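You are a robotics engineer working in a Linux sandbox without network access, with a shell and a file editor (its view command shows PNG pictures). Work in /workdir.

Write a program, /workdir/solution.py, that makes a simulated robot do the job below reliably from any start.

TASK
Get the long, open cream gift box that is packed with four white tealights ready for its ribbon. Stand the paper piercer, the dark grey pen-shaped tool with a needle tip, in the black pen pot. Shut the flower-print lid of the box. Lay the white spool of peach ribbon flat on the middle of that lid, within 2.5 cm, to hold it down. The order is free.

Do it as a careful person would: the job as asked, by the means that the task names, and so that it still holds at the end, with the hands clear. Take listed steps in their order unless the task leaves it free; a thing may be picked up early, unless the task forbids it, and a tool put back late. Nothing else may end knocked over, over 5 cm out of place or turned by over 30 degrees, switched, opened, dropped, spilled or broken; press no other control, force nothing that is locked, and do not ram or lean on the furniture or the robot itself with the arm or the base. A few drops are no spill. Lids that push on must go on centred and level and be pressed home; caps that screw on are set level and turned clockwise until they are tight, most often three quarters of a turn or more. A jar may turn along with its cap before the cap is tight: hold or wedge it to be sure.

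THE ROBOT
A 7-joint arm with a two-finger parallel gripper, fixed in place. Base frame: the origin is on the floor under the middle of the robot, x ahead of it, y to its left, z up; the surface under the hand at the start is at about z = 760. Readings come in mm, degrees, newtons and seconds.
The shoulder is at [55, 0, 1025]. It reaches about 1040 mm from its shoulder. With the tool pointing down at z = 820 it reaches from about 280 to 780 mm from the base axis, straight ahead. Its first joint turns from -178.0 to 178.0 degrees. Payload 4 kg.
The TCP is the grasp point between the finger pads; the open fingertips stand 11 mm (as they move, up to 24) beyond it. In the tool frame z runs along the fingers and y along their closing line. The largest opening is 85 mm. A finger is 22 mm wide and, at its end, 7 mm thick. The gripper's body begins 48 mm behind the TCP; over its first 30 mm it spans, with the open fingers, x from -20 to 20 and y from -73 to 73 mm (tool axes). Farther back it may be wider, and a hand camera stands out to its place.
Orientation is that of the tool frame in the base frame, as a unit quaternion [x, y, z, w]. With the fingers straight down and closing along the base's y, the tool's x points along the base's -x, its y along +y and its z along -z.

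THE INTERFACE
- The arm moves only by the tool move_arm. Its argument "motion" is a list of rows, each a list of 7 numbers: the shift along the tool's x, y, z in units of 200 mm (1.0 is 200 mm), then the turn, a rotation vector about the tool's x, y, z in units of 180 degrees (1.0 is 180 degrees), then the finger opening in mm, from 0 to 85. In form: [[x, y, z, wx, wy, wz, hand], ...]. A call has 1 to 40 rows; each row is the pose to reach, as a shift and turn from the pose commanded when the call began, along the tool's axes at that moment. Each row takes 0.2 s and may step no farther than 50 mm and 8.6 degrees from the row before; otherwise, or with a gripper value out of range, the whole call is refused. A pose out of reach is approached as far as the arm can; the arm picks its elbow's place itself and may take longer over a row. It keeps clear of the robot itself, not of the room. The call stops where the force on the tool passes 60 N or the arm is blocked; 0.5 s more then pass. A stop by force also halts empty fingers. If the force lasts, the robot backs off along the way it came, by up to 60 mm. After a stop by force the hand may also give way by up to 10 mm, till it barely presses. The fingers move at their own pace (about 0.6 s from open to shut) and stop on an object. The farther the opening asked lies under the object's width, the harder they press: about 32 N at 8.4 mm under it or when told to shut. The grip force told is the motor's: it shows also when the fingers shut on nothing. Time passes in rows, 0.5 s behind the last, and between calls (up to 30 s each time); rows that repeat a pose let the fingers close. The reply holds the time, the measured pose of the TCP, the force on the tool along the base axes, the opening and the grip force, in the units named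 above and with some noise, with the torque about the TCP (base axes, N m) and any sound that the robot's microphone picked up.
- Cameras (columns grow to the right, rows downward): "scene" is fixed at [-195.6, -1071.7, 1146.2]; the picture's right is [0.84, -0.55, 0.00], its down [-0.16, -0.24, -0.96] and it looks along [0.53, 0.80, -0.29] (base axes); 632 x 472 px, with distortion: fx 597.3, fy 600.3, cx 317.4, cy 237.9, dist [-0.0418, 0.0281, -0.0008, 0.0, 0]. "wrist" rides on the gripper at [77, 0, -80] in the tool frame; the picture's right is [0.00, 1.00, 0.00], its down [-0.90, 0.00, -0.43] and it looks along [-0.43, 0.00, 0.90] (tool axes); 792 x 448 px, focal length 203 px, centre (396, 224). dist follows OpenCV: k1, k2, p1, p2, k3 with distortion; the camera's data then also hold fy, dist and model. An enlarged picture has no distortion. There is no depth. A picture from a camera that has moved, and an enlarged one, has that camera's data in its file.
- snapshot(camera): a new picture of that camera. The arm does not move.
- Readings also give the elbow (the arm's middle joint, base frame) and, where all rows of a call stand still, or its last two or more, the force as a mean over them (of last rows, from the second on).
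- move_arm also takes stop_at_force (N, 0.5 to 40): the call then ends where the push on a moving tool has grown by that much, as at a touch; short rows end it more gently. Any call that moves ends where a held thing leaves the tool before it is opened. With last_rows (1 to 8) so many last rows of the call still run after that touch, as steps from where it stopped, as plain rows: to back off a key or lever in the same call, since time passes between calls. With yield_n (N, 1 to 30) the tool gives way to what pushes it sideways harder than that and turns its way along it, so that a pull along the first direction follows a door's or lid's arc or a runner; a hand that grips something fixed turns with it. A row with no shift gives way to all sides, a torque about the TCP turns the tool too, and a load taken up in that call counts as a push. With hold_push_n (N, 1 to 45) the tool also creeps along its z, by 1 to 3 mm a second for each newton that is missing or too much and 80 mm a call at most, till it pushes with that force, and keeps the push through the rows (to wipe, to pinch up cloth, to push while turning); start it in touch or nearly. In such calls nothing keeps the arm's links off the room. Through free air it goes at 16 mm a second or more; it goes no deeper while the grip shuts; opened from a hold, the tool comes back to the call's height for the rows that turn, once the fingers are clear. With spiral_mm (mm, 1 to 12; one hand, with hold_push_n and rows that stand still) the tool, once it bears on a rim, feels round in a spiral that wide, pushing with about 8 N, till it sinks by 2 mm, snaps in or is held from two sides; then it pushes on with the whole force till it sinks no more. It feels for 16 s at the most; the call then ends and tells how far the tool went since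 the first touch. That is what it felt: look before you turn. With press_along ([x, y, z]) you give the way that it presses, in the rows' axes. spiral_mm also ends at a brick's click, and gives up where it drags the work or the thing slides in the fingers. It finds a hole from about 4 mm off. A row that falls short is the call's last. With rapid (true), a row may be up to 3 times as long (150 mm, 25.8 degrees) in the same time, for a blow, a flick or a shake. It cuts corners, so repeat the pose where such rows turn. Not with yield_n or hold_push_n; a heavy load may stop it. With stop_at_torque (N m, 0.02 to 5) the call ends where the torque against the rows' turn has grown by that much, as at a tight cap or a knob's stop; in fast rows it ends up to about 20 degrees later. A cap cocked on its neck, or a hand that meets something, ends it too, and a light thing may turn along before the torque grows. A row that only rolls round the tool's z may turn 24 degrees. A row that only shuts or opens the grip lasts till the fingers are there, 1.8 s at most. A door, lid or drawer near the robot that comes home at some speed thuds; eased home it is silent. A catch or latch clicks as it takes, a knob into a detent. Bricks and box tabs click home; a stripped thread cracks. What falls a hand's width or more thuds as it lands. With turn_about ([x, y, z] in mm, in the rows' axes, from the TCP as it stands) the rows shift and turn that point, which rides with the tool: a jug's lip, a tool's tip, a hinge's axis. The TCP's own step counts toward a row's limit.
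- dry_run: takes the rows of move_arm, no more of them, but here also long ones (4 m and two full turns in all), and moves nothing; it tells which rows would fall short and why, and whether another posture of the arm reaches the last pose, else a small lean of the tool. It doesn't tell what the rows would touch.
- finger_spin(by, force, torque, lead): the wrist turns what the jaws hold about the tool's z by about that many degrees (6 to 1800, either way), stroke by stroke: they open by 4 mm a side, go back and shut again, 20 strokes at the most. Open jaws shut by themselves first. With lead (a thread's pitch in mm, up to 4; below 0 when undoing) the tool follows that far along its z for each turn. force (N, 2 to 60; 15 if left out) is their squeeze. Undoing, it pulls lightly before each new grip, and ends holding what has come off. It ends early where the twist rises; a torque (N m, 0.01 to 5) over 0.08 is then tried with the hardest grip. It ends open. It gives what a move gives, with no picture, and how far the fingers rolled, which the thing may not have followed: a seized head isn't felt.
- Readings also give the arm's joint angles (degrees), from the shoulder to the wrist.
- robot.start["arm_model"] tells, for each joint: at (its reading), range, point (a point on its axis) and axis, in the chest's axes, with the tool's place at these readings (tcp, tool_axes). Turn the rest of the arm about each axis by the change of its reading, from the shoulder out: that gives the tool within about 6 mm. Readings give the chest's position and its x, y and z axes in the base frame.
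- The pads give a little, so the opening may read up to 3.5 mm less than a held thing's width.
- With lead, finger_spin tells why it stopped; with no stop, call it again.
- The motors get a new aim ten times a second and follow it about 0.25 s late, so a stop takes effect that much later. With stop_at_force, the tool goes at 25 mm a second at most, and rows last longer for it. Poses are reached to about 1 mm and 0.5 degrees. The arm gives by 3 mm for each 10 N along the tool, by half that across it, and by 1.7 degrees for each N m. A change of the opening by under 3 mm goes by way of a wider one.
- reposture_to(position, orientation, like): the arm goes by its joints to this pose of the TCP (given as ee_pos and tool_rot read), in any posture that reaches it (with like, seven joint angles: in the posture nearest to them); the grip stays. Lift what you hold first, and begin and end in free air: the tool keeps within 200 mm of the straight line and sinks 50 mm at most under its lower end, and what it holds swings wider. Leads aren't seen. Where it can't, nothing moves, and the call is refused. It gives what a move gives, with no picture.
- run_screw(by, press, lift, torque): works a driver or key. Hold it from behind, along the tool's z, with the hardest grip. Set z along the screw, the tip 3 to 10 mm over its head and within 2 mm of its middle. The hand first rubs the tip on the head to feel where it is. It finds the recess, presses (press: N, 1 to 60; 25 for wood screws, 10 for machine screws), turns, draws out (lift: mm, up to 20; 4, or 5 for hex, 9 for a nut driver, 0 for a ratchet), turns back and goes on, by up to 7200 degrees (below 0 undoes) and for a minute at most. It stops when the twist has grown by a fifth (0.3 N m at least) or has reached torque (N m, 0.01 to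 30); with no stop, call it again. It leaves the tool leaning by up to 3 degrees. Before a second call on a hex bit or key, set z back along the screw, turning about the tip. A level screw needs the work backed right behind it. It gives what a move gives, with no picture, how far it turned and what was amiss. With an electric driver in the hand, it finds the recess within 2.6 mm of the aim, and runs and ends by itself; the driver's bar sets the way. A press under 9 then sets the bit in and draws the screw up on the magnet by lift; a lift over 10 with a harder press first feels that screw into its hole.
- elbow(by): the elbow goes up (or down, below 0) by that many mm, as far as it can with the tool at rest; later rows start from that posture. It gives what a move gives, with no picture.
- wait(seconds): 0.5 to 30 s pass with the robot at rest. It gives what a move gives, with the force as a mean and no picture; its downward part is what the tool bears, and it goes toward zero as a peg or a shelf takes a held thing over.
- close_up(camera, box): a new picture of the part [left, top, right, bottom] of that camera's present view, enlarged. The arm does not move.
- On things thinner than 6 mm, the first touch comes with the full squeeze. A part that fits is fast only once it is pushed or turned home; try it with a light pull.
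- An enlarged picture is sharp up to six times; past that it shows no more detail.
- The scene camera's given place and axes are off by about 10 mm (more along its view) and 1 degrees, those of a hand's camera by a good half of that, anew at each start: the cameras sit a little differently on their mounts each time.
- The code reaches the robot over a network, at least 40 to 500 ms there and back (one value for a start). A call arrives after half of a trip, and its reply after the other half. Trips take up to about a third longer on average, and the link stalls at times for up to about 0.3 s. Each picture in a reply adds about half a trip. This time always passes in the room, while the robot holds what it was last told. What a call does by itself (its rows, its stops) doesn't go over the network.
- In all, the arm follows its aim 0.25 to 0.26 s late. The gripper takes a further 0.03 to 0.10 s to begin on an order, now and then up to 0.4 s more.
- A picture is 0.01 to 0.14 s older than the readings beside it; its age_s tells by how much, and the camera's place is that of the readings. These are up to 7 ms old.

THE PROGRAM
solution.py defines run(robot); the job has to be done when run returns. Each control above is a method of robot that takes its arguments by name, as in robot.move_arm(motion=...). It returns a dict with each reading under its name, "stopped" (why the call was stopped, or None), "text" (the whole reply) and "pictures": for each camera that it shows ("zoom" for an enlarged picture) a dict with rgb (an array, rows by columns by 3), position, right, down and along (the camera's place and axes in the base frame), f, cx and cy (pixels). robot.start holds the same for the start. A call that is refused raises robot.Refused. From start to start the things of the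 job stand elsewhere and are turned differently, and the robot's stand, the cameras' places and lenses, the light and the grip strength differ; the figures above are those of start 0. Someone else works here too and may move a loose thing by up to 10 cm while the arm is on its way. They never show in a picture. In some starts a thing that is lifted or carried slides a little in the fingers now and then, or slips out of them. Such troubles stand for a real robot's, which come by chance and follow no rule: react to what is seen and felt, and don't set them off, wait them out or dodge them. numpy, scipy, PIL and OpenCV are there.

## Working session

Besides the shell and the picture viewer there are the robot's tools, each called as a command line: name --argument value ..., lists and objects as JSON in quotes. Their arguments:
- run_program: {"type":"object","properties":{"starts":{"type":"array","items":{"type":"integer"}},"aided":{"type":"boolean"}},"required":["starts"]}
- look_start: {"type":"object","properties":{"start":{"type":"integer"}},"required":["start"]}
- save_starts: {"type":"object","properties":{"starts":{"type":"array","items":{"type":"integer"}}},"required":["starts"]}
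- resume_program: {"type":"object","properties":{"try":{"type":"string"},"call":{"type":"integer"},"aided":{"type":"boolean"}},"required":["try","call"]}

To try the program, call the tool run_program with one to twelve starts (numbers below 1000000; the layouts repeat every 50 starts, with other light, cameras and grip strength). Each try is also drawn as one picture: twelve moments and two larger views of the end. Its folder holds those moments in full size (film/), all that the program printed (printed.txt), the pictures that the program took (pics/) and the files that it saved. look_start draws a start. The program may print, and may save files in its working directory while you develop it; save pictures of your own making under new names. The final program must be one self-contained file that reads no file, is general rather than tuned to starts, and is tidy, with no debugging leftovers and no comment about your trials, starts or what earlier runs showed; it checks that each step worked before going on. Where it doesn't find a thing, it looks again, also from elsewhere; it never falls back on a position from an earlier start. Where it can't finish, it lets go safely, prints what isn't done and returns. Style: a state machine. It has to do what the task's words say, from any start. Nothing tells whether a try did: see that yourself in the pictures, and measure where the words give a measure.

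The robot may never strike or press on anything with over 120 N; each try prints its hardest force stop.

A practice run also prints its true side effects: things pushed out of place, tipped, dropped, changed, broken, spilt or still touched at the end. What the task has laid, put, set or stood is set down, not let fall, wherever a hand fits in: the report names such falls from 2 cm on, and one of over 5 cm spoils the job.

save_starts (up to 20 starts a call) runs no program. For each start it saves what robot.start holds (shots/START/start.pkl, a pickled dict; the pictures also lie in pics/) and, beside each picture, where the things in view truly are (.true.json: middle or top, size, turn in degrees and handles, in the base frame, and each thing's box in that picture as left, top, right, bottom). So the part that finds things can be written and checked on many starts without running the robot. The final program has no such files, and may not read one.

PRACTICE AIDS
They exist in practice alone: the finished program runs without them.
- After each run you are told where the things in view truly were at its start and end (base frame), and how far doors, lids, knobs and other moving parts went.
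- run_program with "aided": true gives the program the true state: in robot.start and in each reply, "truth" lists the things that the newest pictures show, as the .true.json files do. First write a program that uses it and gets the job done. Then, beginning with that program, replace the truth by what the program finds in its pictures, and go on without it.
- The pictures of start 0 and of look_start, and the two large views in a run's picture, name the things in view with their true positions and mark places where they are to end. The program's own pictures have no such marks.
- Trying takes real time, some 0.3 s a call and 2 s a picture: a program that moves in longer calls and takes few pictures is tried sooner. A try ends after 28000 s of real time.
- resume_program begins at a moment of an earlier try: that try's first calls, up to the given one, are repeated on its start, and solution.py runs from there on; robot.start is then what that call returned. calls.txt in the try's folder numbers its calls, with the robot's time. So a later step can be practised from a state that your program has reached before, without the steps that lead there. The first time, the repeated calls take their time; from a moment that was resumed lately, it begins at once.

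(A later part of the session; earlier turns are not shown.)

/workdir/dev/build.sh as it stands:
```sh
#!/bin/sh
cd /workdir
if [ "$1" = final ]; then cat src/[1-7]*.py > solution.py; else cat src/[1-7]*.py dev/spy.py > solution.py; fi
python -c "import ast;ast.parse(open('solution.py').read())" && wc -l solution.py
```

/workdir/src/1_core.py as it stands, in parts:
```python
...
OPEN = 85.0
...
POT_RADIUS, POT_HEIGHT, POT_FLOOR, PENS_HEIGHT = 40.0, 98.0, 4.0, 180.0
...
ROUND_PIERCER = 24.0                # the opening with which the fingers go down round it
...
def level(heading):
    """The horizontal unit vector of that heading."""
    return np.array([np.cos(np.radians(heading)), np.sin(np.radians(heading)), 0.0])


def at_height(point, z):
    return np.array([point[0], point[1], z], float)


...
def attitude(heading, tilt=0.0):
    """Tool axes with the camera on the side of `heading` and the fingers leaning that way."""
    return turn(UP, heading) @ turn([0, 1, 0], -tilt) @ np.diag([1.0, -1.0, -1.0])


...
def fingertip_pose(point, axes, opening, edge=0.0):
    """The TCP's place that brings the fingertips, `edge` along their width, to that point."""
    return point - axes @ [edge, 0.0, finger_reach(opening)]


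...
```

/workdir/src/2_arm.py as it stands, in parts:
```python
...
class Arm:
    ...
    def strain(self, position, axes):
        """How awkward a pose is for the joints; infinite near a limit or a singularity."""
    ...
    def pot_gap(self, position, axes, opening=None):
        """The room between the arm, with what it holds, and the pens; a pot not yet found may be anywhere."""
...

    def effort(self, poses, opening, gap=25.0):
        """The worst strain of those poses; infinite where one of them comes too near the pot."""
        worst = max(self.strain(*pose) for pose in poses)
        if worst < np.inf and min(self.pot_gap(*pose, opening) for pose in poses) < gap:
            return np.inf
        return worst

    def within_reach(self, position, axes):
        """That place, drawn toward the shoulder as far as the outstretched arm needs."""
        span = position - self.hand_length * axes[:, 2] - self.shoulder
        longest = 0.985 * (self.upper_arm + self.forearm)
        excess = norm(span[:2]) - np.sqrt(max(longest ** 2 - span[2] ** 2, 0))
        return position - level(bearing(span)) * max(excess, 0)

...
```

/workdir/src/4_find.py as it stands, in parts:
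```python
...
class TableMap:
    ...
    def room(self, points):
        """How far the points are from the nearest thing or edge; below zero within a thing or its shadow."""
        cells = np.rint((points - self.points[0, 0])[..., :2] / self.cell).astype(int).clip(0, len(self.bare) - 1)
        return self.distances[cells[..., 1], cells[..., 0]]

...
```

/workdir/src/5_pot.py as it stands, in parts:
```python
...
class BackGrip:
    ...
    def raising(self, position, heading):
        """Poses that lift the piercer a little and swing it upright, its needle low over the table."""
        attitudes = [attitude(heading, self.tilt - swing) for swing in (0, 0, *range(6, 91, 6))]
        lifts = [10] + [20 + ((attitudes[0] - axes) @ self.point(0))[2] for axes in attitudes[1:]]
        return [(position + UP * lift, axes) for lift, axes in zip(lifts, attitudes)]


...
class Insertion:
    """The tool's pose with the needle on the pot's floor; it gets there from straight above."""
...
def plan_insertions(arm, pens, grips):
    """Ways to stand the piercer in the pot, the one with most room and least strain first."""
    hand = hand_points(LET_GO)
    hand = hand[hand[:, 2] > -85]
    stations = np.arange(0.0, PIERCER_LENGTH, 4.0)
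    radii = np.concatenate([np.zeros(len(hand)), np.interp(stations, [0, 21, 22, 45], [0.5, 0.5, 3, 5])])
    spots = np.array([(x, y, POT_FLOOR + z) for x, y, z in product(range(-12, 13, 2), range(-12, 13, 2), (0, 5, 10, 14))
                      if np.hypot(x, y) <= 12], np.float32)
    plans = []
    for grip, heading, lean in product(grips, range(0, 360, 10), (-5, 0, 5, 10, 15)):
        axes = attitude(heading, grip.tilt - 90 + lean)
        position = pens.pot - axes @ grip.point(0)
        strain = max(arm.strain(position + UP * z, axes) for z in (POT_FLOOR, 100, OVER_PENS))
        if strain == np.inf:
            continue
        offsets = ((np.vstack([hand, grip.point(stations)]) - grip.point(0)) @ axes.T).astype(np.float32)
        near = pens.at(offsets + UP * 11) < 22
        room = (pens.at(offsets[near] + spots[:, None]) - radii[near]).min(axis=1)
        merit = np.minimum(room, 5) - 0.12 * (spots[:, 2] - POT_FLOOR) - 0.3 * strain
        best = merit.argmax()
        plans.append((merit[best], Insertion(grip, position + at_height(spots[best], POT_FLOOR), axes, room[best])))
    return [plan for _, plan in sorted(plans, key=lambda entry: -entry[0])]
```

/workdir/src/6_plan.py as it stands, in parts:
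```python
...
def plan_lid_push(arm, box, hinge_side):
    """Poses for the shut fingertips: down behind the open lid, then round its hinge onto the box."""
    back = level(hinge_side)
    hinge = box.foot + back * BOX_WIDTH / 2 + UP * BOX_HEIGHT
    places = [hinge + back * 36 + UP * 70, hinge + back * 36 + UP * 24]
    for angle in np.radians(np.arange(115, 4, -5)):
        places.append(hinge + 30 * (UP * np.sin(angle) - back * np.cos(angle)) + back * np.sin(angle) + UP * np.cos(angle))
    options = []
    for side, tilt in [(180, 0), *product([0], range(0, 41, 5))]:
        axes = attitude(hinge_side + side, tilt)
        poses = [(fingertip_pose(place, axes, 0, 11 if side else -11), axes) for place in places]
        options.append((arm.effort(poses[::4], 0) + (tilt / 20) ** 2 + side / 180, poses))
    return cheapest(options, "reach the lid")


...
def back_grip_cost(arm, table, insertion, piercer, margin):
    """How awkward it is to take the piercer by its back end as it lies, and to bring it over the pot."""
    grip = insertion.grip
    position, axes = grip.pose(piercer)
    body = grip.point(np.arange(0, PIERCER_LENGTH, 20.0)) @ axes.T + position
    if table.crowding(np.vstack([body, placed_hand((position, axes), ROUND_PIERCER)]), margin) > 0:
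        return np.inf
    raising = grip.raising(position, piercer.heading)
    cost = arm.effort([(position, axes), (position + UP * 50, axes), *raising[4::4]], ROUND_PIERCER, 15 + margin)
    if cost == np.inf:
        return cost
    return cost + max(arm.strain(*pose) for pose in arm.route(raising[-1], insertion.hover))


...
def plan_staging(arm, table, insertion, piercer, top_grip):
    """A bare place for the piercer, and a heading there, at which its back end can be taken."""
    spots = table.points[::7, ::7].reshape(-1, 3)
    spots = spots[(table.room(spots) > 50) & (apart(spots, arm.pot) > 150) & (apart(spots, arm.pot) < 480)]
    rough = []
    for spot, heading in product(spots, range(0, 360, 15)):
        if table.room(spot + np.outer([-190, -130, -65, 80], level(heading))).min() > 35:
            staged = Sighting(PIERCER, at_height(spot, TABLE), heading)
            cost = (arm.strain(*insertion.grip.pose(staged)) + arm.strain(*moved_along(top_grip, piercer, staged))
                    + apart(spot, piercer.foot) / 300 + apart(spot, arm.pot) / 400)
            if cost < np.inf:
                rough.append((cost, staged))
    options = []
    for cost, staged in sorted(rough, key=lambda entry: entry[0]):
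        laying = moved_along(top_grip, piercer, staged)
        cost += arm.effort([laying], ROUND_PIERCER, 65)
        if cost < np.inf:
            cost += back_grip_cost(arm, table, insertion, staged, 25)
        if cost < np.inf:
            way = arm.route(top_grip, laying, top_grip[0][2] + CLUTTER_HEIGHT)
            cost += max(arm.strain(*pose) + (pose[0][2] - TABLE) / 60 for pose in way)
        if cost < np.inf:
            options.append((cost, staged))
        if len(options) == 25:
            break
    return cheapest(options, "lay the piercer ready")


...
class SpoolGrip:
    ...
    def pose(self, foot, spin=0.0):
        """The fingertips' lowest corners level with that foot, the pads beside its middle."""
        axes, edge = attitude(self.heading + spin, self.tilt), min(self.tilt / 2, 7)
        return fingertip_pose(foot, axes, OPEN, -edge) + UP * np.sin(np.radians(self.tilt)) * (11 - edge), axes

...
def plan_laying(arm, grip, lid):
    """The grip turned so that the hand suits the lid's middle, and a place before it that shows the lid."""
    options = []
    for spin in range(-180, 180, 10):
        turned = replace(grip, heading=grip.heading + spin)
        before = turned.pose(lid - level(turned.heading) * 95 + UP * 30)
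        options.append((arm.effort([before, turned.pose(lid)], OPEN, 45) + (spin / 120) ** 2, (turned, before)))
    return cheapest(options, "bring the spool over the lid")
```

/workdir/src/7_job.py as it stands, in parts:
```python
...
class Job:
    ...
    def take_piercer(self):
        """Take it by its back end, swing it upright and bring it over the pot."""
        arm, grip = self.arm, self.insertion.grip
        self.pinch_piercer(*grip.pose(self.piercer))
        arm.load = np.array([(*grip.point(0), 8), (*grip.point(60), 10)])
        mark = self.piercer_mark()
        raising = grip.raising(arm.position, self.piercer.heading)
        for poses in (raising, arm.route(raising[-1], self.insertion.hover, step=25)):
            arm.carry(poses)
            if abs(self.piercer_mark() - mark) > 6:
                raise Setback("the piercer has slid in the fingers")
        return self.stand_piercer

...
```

```bash
cd /workdir; python - <<'E'
p='src/2_arm.py'; s=open(p).read()
i=s.index('    def effort'); j=s.index('    def within_reach')
s=s[:i]+'''    def effort(self, poses, opening, least_gap=8.0):
        """The worst strain of those poses, and more the nearer one of them comes to the pot."""
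        worst = max(self.strain(*pose) for pose in poses)
        if worst == np.inf:
            return worst
        gap = min(self.pot_gap(*pose, opening) for pose in poses)
        return worst + (max(55 - gap, 0) / 15) ** 2 if gap >= least_gap else np.inf

'''+s[j:]
open(p,'w').write(s)
p='src/5_pot.py'; s=open(p).read()
s=s.replace('''        """Poses that lift the piercer a little and swing it upright, its needle low over the table."""
        attitudes = [attitude(heading, self.tilt - swing) for swing in (0, 0, *range(6, 91, 6))]
''','''        """Poses that lift the piercer a little and set the hand upright, the needle low over the table."""
        attitudes = [attitude(heading, tilt) for tilt in (self.tilt, *np.linspace(self.tilt, 0, 11))]
''')
s=s.replace('''        plans.append((merit[best], Insertion(grip, position + at_height(spots[best], POT_FLOOR), axes, room[best])))
''','''        plan = Insertion(grip, position + at_height(spots[best], POT_FLOOR), axes, room[best])
        if arm.strain(*plan.hover) < np.inf:
            plans.append((merit[best], plan))
''')
open(p,'w').write(s)
p='src/6_plan.py'; s=open(p).read()
s=s.replace("*raising[4::4]], ROUND_PIERCER, 15 + margin)","*raising[3::4]], ROUND_PIERCER, 5 + margin)")
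s=s.replace("arm.effort([laying], ROUND_PIERCER, 65)","arm.effort([laying], ROUND_PIERCER, 45)")
s=s.replace("arm.effort([before, turned.pose(lid)], OPEN, 45)","arm.effort([before, turned.pose(lid)], OPEN)")
s=s.replace('''    for side, tilt in [(180, 0), *product([0], range(0, 41, 5))]:
        axes = attitude(hinge_side + side, tilt)
        poses = [(fingertip_pose(place, axes, 0, 11 if side else -11), axes) for place in places]
        options.append((arm.effort(poses[::4], 0) + (tilt / 20) ** 2 + side / 180, poses))
''','''    for (side, tilt), shift in product([(180, 0), *product([0], range(0, 41, 5))], (0, -25, 25, -50, 50)):
        axes, aside = attitude(hinge_side + side, tilt), level(hinge_side + 90) * shift
        poses = [(fingertip_pose(place + aside, axes, 0, 11 if side else -11), axes) for place in places]
        options.append((arm.effort(poses[::4], 0) + (tilt / 20) ** 2 + side / 180 + abs(shift) / 15, poses))
''')
open(p,'w').write(s)
p='src/7_job.py'; s=open(p).read()
s=s.replace('"""Take it by its back end, swing it upright and bring it over the pot."""','"""Take it by its back end and bring it upright over the pot."""')
open(p,'w').write(s)
E
export OMP_NUM_THREADS=1; (timeout 550 python /tmp/t3.py 0 > /tmp/o0 2>&1 &  timeout 550 python /tmp/t3.py 1 > /tmp/o1 2>&1; wait); cat /tmp/o0 /tmp/o1 | cut -d'|' -f1,2,3 | sed 's/gap.*lay/lay/' ; dev/build.sh
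```

```text
008_start3 top -3 tilt 5 0.1s | stage [ 418. -348.] h240 pot 193 from 362 cost 2.8 0.9s | lay 0
009_start0 top -6 tilt 10 0.1s | stage [  82. -572.] h15 pot 173 from 324 cost 3.2 0.5s | lay 280
009_start2 top -2 tilt 20 0.0s | stage [ 502. -320.] h60 pot 319 from 288 cost 3.3 0.9s | lay 280
009_start6 top -3 tilt 5 0.1s | stage [ -30. -572.] h195 pot 251 from 364 cost 2.5 0.5s | lay -10
009_start12 top -6 tilt 10 0.0s | stage [ 138. -460.] h195 pot 184 from 315 cost 2.7 0.4s | lay 310
009_start20 top -6 tilt 10 0.1s | stage [  82. -600.] h15 pot 165 from 319 cost 3.1 1.2s | lay 330
009_start29 top -3 tilt 5 0.1s | stage [  82. -544.] h15 pot 204 from 287 cost 2.6 0.5s | lay 290
012_start7 top -6 tilt 10 0.1s | stage [ 362. -292.] h60 pot 388 from 388 cost 2.9 1.4s | lay 271
012_start9 top -6 tilt 10 0.1s | stage [ 418. -404.] h240 pot 180 from 342 cost 2.9 0.7s | lay 50
012_start13 top -3 tilt 5 0.1s | stage [  82. -544.] h15 pot 166 from 287 cost 2.9 0.4s | lay 99
012_start15 top -6 tilt 10 0.1s | stage [ 390. -348.] h225 pot 264 from 297 cost 2.5 0.6s | lay 280
008_start4 top -3 tilt 5 0.1s | stage [ 110. -516.] h15 pot 180 from 269 cost 2.7 0.3s | lay 250
009_start1 top -6 tilt 10 0.1s | stage [ 362. -376.] h225 pot 279 from 304 cost 2.4 0.6s | lay 270
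009_start5 top -3 tilt 5 0.1s | stage [ 306. -320.] h210 pot 250 from 289 cost 2.8 0.4s | lay -129
009_start10 top -6 tilt 10 0.0s | stage [ 446. -236.] h60 pot 478 from 453 cost 3.2 1.2s | lay 310
009_start16 top -6 tilt 10 0.1s | stage [ 194. -460.] h15 pot 271 from 275 cost 2.9 0.6s | lay 10
009_start27 top -3 tilt 5 0.1s | stage [ 446. -208.] h240 pot 212 from 271 cost 2.6 0.8s | lay 330
012_start0 top -6 tilt 10 0.1s | stage [ 110. -572.] h15 pot 167 from 365 cost 3.0 0.4s | lay 280
012_start8 top 0 tilt 0 0.1s | stage [418.  16.] h90 pot 455 from 330 cost 4.2 0.3s | lay 310
012_start11 top -6 tilt 10 0.0s | stage [ 362. -292.] h60 pot 432 from 389 cost 2.7 1.2s | lay 300
012_start14 top 0 tilt 25 0.0s | stage [ 530. -180.] h60 pot 473 from 553 cost 2.8 1.3s | lay 260
1584 solution.py
```

```bash
cd /workdir && ls && ls runs | tail -30 && wc -l src/*.py dev/spy.py && cat dev/build.sh
```

```text
dev
pics
runs
shots
solution.py
src
start0
view
010_start0
010_start3
011_start0
011_start3
012_start0
012_start11
012_start13
012_start14
012_start15
012_start7
012_start8
012_start9
013_start13
013_start5
013_start7
013_start9
014_start13
014_start5
014_start7
014_start9
015_start13
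015_start5
015_start7
015_start9
016_start13
016_start5
016_start7
016_start9
017_start13
017_start5
  144 src/1_core.py
  206 src/2_arm.py
  177 src/3_eye.py
  306 src/4_find.py
  154 src/5_pot.py
  178 src/6_plan.py
  370 src/7_job.py
   49 dev/spy.py
 1584 total
#!/bin/sh
cd /workdir
if [ "$1" = final ]; then cat src/[1-7]*.py > solution.py; else cat src/[1-7]*.py dev/spy.py > solution.py; fi
python -c "import ast;ast.parse(open('solution.py').read())" && wc -l solution.py
```

```bash
cd /workdir && cat src/1_core.py src/2_arm.py src/3_eye.py
```

```text
"""Get the tealight gift box ready for its ribbon.

A state machine shuts the lid, stands the paper piercer in the pen pot and lays
the ribbon spool on the lid. Things are found with the hand camera, looked at
again right before they are touched, and every step is checked afterwards.
Lengths are in mm, angles in degrees, forces in N.
"""
from collections import Counter
from contextlib import suppress
from dataclasses import dataclass, replace
from functools import lru_cache
from itertools import combinations, product

import cv2
import numpy as np
from scipy import ndimage, optimize
from scipy.spatial.transform import Rotation

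UP = np.array([0.0, 0.0, 1.0])
TABLE = 760.0
CLUTTER_HEIGHT = 45.0               # of the things that lie about on the table
OPEN = 85.0

BOX_LENGTH, BOX_WIDTH, BOX_HEIGHT = 162.0, 40.0, 20.0
TEALIGHT_RADIUS, TEALIGHT_PITCH, TEALIGHT_TOP = 18.0, 38.2, 16.0
SPOOL_RADIUS, SPOOL_HOLE, SPOOL_HEIGHT = 41.5, 10.0, 13.0
PIERCER_LENGTH, BARREL_LENGTH, PIERCER_RADIUS = 133.0, 111.0, 5.0
POT_RADIUS, POT_HEIGHT, POT_FLOOR, PENS_HEIGHT = 40.0, 98.0, 4.0, 180.0
PAD_LENGTH, PAD_WIDTH, PAD_HEIGHT = 433.0, 279.0, 5.0

BACK_HOLD = 16.0                    # from the piercer's back end to the pinch
OVER_PENS = PENS_HEIGHT + 8         # the needle's height before it goes down
ROUND_PIERCER = 24.0                # the opening with which the fingers go down round it
LET_GO = 15.0                       # the opening that frees it between the pens
ON_SPOOL = 72.0                     # the opening asked to hold the spool


class Setback(Exception):
    """A step did not go as planned; the state machine looks again and retries."""


# --------------------------------------------------------------------------
# Geometry
# --------------------------------------------------------------------------

def norm(vector):
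    return np.linalg.norm(vector, axis=-1)


def wrap(angle):
    return (angle + 180.0) % 360.0 - 180.0


def bearing(vector):
    return float(np.degrees(np.arctan2(vector[1], vector[0])))


def level(heading):
    """The horizontal unit vector of that heading."""
    return np.array([np.cos(np.radians(heading)), np.sin(np.radians(heading)), 0.0])


def at_height(point, z):
    return np.array([point[0], point[1], z], float)


def apart(a, b):
    """Horizontal distance."""
    return norm(np.asarray(a)[..., :2] - np.asarray(b)[..., :2])


def turn(axis, angle):
    return cv2.Rodrigues(np.asarray(axis, float) * np.radians(angle))[0]


def angle_between(a, b):
    return np.degrees(np.arccos(np.clip((np.trace(a.T @ b) - 1) / 2, -1, 1)))


def attitude(heading, tilt=0.0):
    """Tool axes with the camera on the side of `heading` and the fingers leaning that way."""
    return turn(UP, heading) @ turn([0, 1, 0], -tilt) @ np.diag([1.0, -1.0, -1.0])


def ring(centre, radius):
    return centre + radius * np.array([level(heading) for heading in range(0, 360, 30)])


def grid(centre, half, cell):
    """Points of a level square grid, indexed [row along y, column along x]."""
    steps = np.arange(-half, half + cell / 2, cell)
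    x, y = np.meshgrid(steps, steps)
    return np.dstack([x, y, np.zeros_like(x)]) + centre


# --------------------------------------------------------------------------
# The hand's shape, in tool axes
# --------------------------------------------------------------------------

def finger_reach(opening):
    """How far the fingertips stand beyond the TCP; their links swing as they close."""
    return np.sqrt(57.2 ** 2 - (opening / 2 - 5.1) ** 2) - 32.7


def fingertip_pose(point, axes, opening, edge=0.0):
    """The TCP's place that brings the fingertips, `edge` along their width, to that point."""
    return point - axes @ [edge, 0.0, finger_reach(opening)]


def bar(start, end, half_thickness, half_width, spacing):
    """Points on the faces of a bar that runs between two (y, z) places."""
    start, end = np.array([0, *start], float), np.array([0, *end], float)
    along = end - start
    across = np.cross([1.0, 0, 0], along) / norm(along)
    sizes = (norm(along), 2 * half_thickness, 2 * half_width)
    a, b, c = np.meshgrid(*(np.linspace(-1, 1, int(size / spacing) + 2) for size in sizes))
    on_face = np.max(np.abs([a, b, c]), axis=0) == 1
    return (start + np.outer((a[on_face] + 1) / 2, along)
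            + np.outer(b[on_face] * half_thickness, across)
            + np.outer(c[on_face] * half_width, [1, 0, 0]))


@lru_cache(maxsize=None)
def hand_parts(opening):
    """Surface points of the pads, finger links and palm, one array for each convex part."""
    gap, tip = opening / 2, finger_reach(opening)
    crank = np.array([57.0, -64.0]) + np.array([4.0, -22.0]) * opening / OPEN
    finger = [bar((gap + 3.5, tip), (gap + 3.5, tip - 38), 3.5, 11, 5),
              bar((gap + 10.5, tip - 6), (gap + 10.5, tip - 38), 3.5, 11, 5),
              bar((gap + 2, tip - 44), (gap + 32, tip - 46), 7, 13, 6),
              bar((gap + 25, tip - 47), crank, 7, 13, 7),
              bar((gap + 7, tip - 45), (13, -77), 7, 19, 8)]
    return finger + [part * [1, -1, 1] for part in finger] + [bar((0, -48), (0, -95), 40, 20, 9)]


@lru_cache(maxsize=None)
def hand_points(opening):
    return np.vstack(hand_parts(opening))


# Spheres (x, y, z, radius) round the hand, its camera and the wrist.
HAND_SPHERES = np.array([(0, 45, -50, 32), (0, -45, -50, 32), (0, 0, -70, 40), (77, 0, -95, 28),
                         (0, 0, -125, 58), (45, 0, -150, 48), (0, 0, -200, 50), (0, 0, -255, 52),
                         (0, 0, -310, 58)], float)


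# --------------------------------------------------------------------------
# The arm
# --------------------------------------------------------------------------

class Arm:
    """Moves the tool by absolute poses, in easy postures and clear of the pen pot."""

    def __init__(self, robot):
        self.robot = robot
        self.reading = robot.start
        model = robot.start["arm_model"]
        points = np.array(model["point"])
        self.shoulder = at_height(points[0], points[1][2]) + robot.start["chest position"]
        self.upper_arm = norm(points[3] - points[1])
        self.forearm = norm(points[5] - points[3])
        self.hand_length = norm(model["tcp"] - points[5])
        self.opening = OPEN
        self.load = np.zeros((0, 4))
        self.pot = None
        self.position, self.axes = self.measured
        self.arrivals = 0

    @property
    def measured(self):
        return (np.array(self.reading["ee_pos"], float),
                Rotation.from_quat(self.reading["tool_rot"]).as_matrix())

    @property
    def pose(self):
        return self.position, self.axes

    @property
    def width(self):
        return self.reading["width"]

    @property
    def holding(self):
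        return self.width > self.opening + 6

    def outward(self, point):
        return bearing(point - self.shoulder)

    def posture(self, position, axes):
        """Joint angles, elbow and wrist with the elbow on top; None out of reach."""
        wrist = position - self.hand_length * axes[:, 2]
        span = wrist - self.shoulder
        cosine = ((span @ span - self.upper_arm ** 2 - self.forearm ** 2)
                  / (2 * self.upper_arm * self.forearm))
        if abs(cosine) > 1:
            return None
        bend = np.arccos(cosine)
        lean = np.arccos(span[2] / norm(span)) - np.arctan2(
            self.forearm * np.sin(bend), self.upper_arm + self.forearm * cosine)
        swing = np.arctan2(span[1], span[0])
        out = np.array([np.cos(swing), np.sin(swing), 0.0])
        side = np.array([-out[1], out[0], 0.0])
        ahead = out * np.sin(lean + bend) + UP * np.cos(lean + bend)
        under = out * np.cos(lean + bend) - UP * np.sin(lean + bend)
        x, y, z = axes.T
        twist = np.arctan2(-z @ side, z @ under)
        hinge = side * np.cos(twist) + under * np.sin(twist)
        joints = [swing, lean, 0.0, bend, twist, np.arccos(np.clip(z @ ahead, -1, 1)),
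                  np.arctan2(x @ hinge, -y @ hinge)]
        return np.degrees(joints), wrist - self.forearm * ahead, wrist

    def strain(self, position, axes):
        """How awkward a pose is for the joints; infinite near a limit or a singularity."""
        posture = self.posture(position, axes)
        if posture is None:
            return np.inf
        bend, twist, flex, roll = posture[0][3:]
        if not (16 <= bend <= 132 and 18 <= flex <= 112 and abs(twist) <= 115 and abs(roll) <= 172):
            return np.inf
        return ((twist / 90) ** 2 + (roll / 120) ** 2 + ((flex - 65) / 70) ** 2
                + ((bend - 75) / 80) ** 2)

    def pot_gap(self, position, axes, opening=None):
        """The room between the arm, with what it holds, and the pens; a pot not yet found may be anywhere."""
        side = (self.opening if opening is None else opening) / 2 + 6
        spheres = np.vstack([HAND_SPHERES, self.load, (0, side, 5, 22), (0, -side, 5, 22)])
        centres, radii = spheres[:, :3] @ axes.T + position, spheres[:, 3]
        posture = self.posture(position, axes)
        if posture is not None:
            centres = np.vstack([centres, np.linspace(posture[2], posture[1], 5)])
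            radii = np.append(radii, np.linspace(60, 110, 5))
        beside = 0 if self.pot is None else np.maximum(apart(centres, self.pot) - POT_RADIUS - 8, 0)
        above = np.maximum(centres[:, 2] - TABLE - PENS_HEIGHT, 0)
        return np.min(np.hypot(beside, above) - radii)

    def effort(self, poses, opening, least_gap=8.0):
        """The worst strain of those poses, and more the nearer one of them comes to the pot."""
        worst = max(self.strain(*pose) for pose in poses)
        if worst == np.inf:
            return worst
        gap = min(self.pot_gap(*pose, opening) for pose in poses)
        return worst + (max(55 - gap, 0) / 15) ** 2 if gap >= least_gap else np.inf

    def within_reach(self, position, axes):
        """That place, drawn toward the shoulder as far as the outstretched arm needs."""
        span = position - self.hand_length * axes[:, 2] - self.shoulder
        longest = 0.985 * (self.upper_arm + self.forearm)
        excess = norm(span[:2]) - np.sqrt(max(longest ** 2 - span[2] ** 2, 0))
        return position - level(bearing(span)) * max(excess, 0)

    def leg(self, start, end, step, swing=7.0, curved=False):
        """Poses from start to end. The hand turns the way round that spares its last joint."""
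        (p0, a0), (p1, a1) = start, end
        out0, out1 = self.outward(p0), self.outward(p1)
        spin = (wrap(bearing(a1[:, 1]) + 90 - out1) - wrap(bearing(a0[:, 1]) + 90 - out0)
                + wrap(out1 - out0))
        if angle_between(a0, a1) < 20:
            spin = wrap(spin)
        rest = Rotation.from_matrix(a0.T @ turn(UP, -spin) @ a1).as_rotvec(degrees=True)
        length = norm(p1 - p0) * (1.3 if curved else 1.0)
        count = int(np.ceil(max(length / step, (abs(spin) + norm(rest)) / swing, 1e-3)))
        poses = []
        for share in np.arange(1, count + 1) / count:
            position = p0 + (p1 - p0) * share
            axes = turn(UP, spin * share) @ a0 @ turn(rest, share)
            if curved and share < 1:
                radius = np.interp(share, [0, 1], [apart(p0, self.shoulder), apart(p1, self.shoulder)])
                round_base = self.shoulder + level(out0 + wrap(out1 - out0) * share) * radius
                position = self.within_reach(at_height(round_base, position[2]), axes)
            poses.append((position, axes))
        return poses

    def note(self, reading, aim):
        """Take in a reply, keep track of the commanded pose, and tell whether the aim was reached."""
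        self.reading = reading
        position, axes = self.measured
        arrived = (not reading["stopped"] and norm(position - aim[0]) < 6
                   and angle_between(axes, aim[1]) < 2)
        self.arrivals = self.arrivals + 1 if arrived else 0
        trust = max(1 / (self.arrivals + 1), 0.25)
        error = Rotation.from_matrix(aim[1].T @ axes).as_rotvec(degrees=True)
        self.position = aim[0] + (position - aim[0]) * trust
        self.axes = aim[1] @ turn(error, trust)
        return arrived

    def follow(self, poses, **guards):
        """Run through the poses; tell whether the last one was reached."""
        for first in range(0, len(poses), 40):
            part = poses[first:first + 40]
            rows = [[*(self.axes.T @ (position - self.position) / 200),
                     *(Rotation.from_matrix(self.axes.T @ axes).as_rotvec() / np.pi), self.opening]
                    for position, axes in part]
            if not self.note(self.robot.move_arm(motion=np.array(rows).tolist(), **guards), part[-1]):
                return False
        return True

    def move(self, position, axes=None, step=20.0, **guards):
        """Go in a straight line; tell whether the tool got there."""
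        return self.follow(self.leg(self.pose, (position, self.axes if axes is None else axes), step), **guards)

    def touch(self, position, axes=None, force=3.0, step=2.5):
        """Go slowly toward that place; tell whether something stopped the tool on the way."""
        return not self.move(position, axes, step, stop_at_force=force)

    def fingers(self, opening):
        self.opening = opening
        self.follow([self.pose] * 3)
        return self.width

    def weight(self):
        """The downward pull on the tool at rest."""
        return -self.robot.wait(seconds=1.5)["force"][2]

    def route(self, start, end, height=0.0, step=35.0):
        """Up, across and down: the lowest way from that height on that clears the pot."""
        wanted = min(60.0, self.pot_gap(*start) - 3, self.pot_gap(*end) - 3)
        lowest = max(height, min(start[0][2], end[0][2]))
        for z in np.arange(lowest, max(lowest, TABLE + 380) + 1, 35):
            over_start, over_end = ((self.within_reach(at_height(p, max(p[2], z)), a), a)
                                    for p, a in (start, end))
            poses = self.leg(over_start, over_end, step, curved=True)
            if over_start[0][2] > start[0][2]:
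                poses = self.leg(start, over_start, step) + poses
            if over_end[0][2] > end[0][2]:
                poses += self.leg(over_end, end, step)
            if min(self.pot_gap(*pose) for pose in poses) >= wanted:
                break
        return poses

    def travel(self, position, axes, height=TABLE + 95):
        """Take the empty hand through free air to that pose; if it sticks, by way of the plain posture."""
        if not self.follow(self.route(self.pose, (position, axes), height)):
            self.unwind()
            if not self.follow(self.route(self.pose, (position, axes), height)):
                raise Setback("the arm did not get to its aim")

    def carry(self, poses):
        if not (self.follow(poses) and self.holding):
            raise Setback("the arm did not get to its aim" if self.holding else "what was held slipped out")

    def unwind(self):
        """Rise, and take the plain posture: elbow on top, camera facing away from the base."""
        out = self.outward(self.position)
        position, axes = at_height(self.shoulder + level(out) * 450, TABLE + 310), attitude(out, 10)
        if not self.follow(self.route(self.pose, (position, axes), TABLE + 160)):
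            self.move(self.within_reach(at_height(self.position, position[2]), self.axes))
        with suppress(self.robot.Refused):
            self.note(self.robot.reposture_to(
                position=position.tolist(), orientation=Rotation.from_matrix(axes).as_quat().tolist(),
                like=self.posture(position, axes)[0].tolist()), (position, axes))


# --------------------------------------------------------------------------
# The hand camera
# --------------------------------------------------------------------------

def camera_axes(picture):
    axes = np.column_stack([picture["right"], picture["down"], picture["along"]])
    return Rotation.from_matrix(axes).as_matrix()


class View:
    """A picture in which the table is white, with its camera's place and the hand masked out."""

    def __init__(self, eye, picture, opening, held=()):
        self.eye = eye
        self.given_place, self.given_axes = np.array(picture["position"], float), camera_axes(picture)
        self.focal, self.centre = picture["f"], np.array([picture["cx"], picture["cy"]]) - 0.5
        rgb = picture["rgb"].astype(np.float32)
        self.clear = np.ones(rgb.shape[:2], np.uint8)
        place, axes = eye.mount
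        for part in [*hand_parts(round(opening)), *held]:
            seen = (part - place) @ axes
            seen = seen[seen[:, 2] > 12]
            if len(seen) > 2:
                outline = cv2.convexHull((seen[:, :2] / seen[:, 2:] * self.focal + self.centre).astype(np.int32))
                cv2.fillConvexPoly(self.clear, outline, 0)
                cv2.polylines(self.clear, [outline], True, 0, int(self.focal * eye.doubt) + 1)
        pixels = rgb[self.clear > 0] if self.clear.any() else rgb.reshape(-1, 3)
        light = pixels.mean(axis=1)
        low, high = np.percentile(light, [60, 92])
        self.colour = rgb / np.maximum(np.median(pixels[(light >= low) & (light <= high)], axis=0), 1)
        self.grey = self.colour.mean(axis=2)

    @property
    def place(self):
        return self.given_place + self.given_axes @ self.eye.shift

    @property
    def axes(self):
        return self.given_axes @ self.eye.twist

    def project(self, points):
        seen = (points - self.place) @ self.axes
        return seen[..., :2] / np.maximum(seen[..., 2:], 1e-3) * self.focal + self.centre

    def sample(self, image, points):
        """That image's values at the points, and which of the points are in sight."""
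        pixels = np.clip(self.project(points), -9, 9999).astype(np.float32)
        shape = pixels.shape[:-1]
        pixels = pixels.reshape(-1, shape[-1], 2)
        values = cv2.remap(image, pixels, None, cv2.INTER_LINEAR, borderMode=cv2.BORDER_REPLICATE)
        seen = cv2.remap(self.clear, pixels, None, cv2.INTER_NEAREST)
        return values.reshape(shape + image.shape[2:]), seen.reshape(shape) > 0

    def blurred(self, image, point, size):
        """That image without details finer than `size` at the distance of the point."""
        depth = max((point - self.place) @ self.axes[:, 2], 50)
        return cv2.GaussianBlur(image, (0, 0), max(0.4 * size * self.focal / depth, 0.3))


class Eye:
    """Aims the hand camera, takes enlarged pictures and learns how the camera sits on its mount."""

    def __init__(self, robot, arm):
        self.robot, self.arm = robot, arm
        picture = robot.start["pictures"]["wrist"]
        self.focal = picture["f"]
        self.centre = np.array([picture["cx"], picture["cy"]])
        self.size = np.array(picture["rgb"].shape[1::-1])
        position, axes = arm.measured
        self.given_mount = (axes.T @ (picture["position"] - position), axes.T @ camera_axes(picture))
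        self.shift, self.twist = np.zeros(3), np.eye(3)
        self.doubt = 0.12
        self.matches = []

    @property
    def mount(self):
        """The camera's place and axes in the tool's axes."""
        place, axes = self.given_mount
        return place + axes @ self.shift, axes @ self.twist

    def enlarged(self, box, held=()):
        reply = self.robot.close_up(camera="wrist", box=[int(round(edge)) for edge in box])
        return View(self, reply["pictures"]["zoom"], min(self.arm.width, OPEN), held)

    def picture(self, points, held=()):
        """An enlarged picture, from where the hand is, of the part that holds those points."""
        place, axes = self.mount
        seen = ((points - self.arm.position) @ self.arm.axes - place) @ axes
        pixels = seen[:, :2] / np.maximum(seen[:, 2:], 1.0) * self.focal + self.centre
        low, high = np.clip(pixels.min(axis=0), 0, self.size), np.clip(pixels.max(axis=0), 0, self.size)
        size = self.size * max(np.max((high - low) / self.size), 1 / 6)
        corner = np.clip((low + high - size) / 2, 0, self.size - size)
        return self.enlarged([*corner, *(corner + size)], held)

    def aim(self, target, place, turned=None):
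        """The easiest (cost, position, axes) that has the camera at `place`, the target in plain sight."""
        mount_place, mount_axes = self.mount
        out, best = self.arm.outward(place), (np.inf, None, None)
        for offset, tilt in product(range(-120, 121, 20) if turned is None else [turned], range(-10, 51, 6)):
            axes = attitude(out + offset, tilt)
            position = place - axes @ mount_place
            across, down, ahead = (target - place) @ axes @ mount_axes
            if ahead <= 0 or abs(across) > 0.9 * ahead or not -0.55 * ahead < down < 0.0:
                continue
            cost = self.arm.strain(position, axes) + (6 * (down / ahead + 0.28)) ** 2 + (across / ahead) ** 2
            if cost < best[0] and self.arm.pot_gap(position, axes) > 25:
                best = (cost, position, axes)
        return best

    def look(self, target, offset, half, turned=None):
        """A picture of `half` round the target from that offset, or from nearby where the arm needs it."""
        inward = -level(self.arm.outward(target))
        for rise, retreat in sorted(product((0, 40, 80, 120), (0, 30, 60, 100, 150, 200, -40, -80)),
                                    key=lambda change: change[0] + abs(change[1])):
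            _, position, axes = self.aim(target, target + offset + UP * rise + inward * retreat, turned)
            if position is not None:
                self.arm.travel(position, axes)
                return self.picture(ring(target, half))
        raise Setback("no place from which to look")

    def look_around(self, target, half, height=210.0):
        """Three pictures from above, far enough apart to tell heights."""
        out = self.arm.outward(target)
        too_far = max(apart(target, self.arm.shoulder) - 720, 0)
        middle = UP * height - level(out) * (15 + too_far)
        return [self.look(target, middle + level(out + side) * 45, half) for side in (180, 60, -60)]

    def overview(self, heading, radius=470.0):
        """A picture from high up of the whole depth of the table in that direction."""
        axes = attitude(heading, 22)
        place = at_height(self.arm.shoulder + level(heading) * radius, TABLE + 500)
        self.arm.travel(place - axes @ self.mount[0], axes, TABLE + 240)
        return self.enlarged(np.tile(self.size, 2) * [0.18, 0.0, 0.82, 0.64])

    def landmarks(self, view, centre):
        """Distinct spots round that centre: their places on the table, descriptors and sight rays."""
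        points = grid(at_height(centre, TABLE + 5), 210, 0.6)
        grey, seen = view.sample(view.blurred(view.grey, centre, 0.6), points)
        keys, descriptors = cv2.SIFT_create(1500, contrastThreshold=0.02).detectAndCompute(
            np.clip(grey * 200, 0, 255).astype(np.uint8), cv2.erode(seen.astype(np.uint8), np.ones((9, 9))))
        places = points[0, 0] + 0.6 * np.array([(key.pt[0] - 0.25, key.pt[1] - 0.25, 0) for key in keys]).reshape(-1, 3)
        return places, descriptors, (places - view.place) @ view.axes

    def calibrate(self, views, centre):
        """Adjust the camera's seat until the rays toward the same spots meet; tell whether they do."""
        marked = [(view, *self.landmarks(view, centre)) for view in views]
        for pair in combinations([entry for entry in marked if len(entry[1]) > 10], 2):
            (_, places_a, descriptors_a, _), (_, places_b, descriptors_b, _) = pair
            found = [(best.queryIdx, best.trainIdx)
                     for best, second in cv2.BFMatcher().knnMatch(descriptors_a, descriptors_b, k=2)
                     if best.distance < 0.7 * second.distance
                     and apart(places_a[best.queryIdx], places_b[best.trainIdx]) < 45]
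            for indices in found[::len(found) // 120 + 1]:
                self.matches.append([np.column_stack([view.given_axes, view.given_place, rays[index]])
                                     for (view, _, _, rays), index in zip(pair, indices)])
        if len(self.matches) < 60:
            return False
        matches = np.array(self.matches)
        axes, places, rays = matches[..., :3], matches[..., 3], matches[..., 4]

        def misses(seat):
            starts = places + axes @ seat[:3]
            ways = np.einsum("...ij,...j->...i", axes, rays @ turn(seat[3:], 1).T)
            across = np.cross(ways[:, 0], ways[:, 1])
            return np.sum((starts[:, 1] - starts[:, 0]) * across, axis=1) / norm(across)

        seat, prior = np.zeros(6), np.diag([0.02] * 3 + [2.0] * 3)
        for tolerance in np.geomspace(4, 0.3, 12):
            miss = misses(seat)
            slopes = np.column_stack([(misses(seat + step) - miss) / 1e-3 for step in np.eye(6) * 1e-3])
            weighted = slopes.T / (1 + (miss / tolerance) ** 2)
            seat -= np.linalg.solve(weighted @ slopes + prior, weighted @ miss + prior @ seat)
        self.shift, self.twist = seat[:3], turn(seat[3:], 1)
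        self.doubt = 0.04
        return np.median(abs(misses(seat))) < 0.8
```

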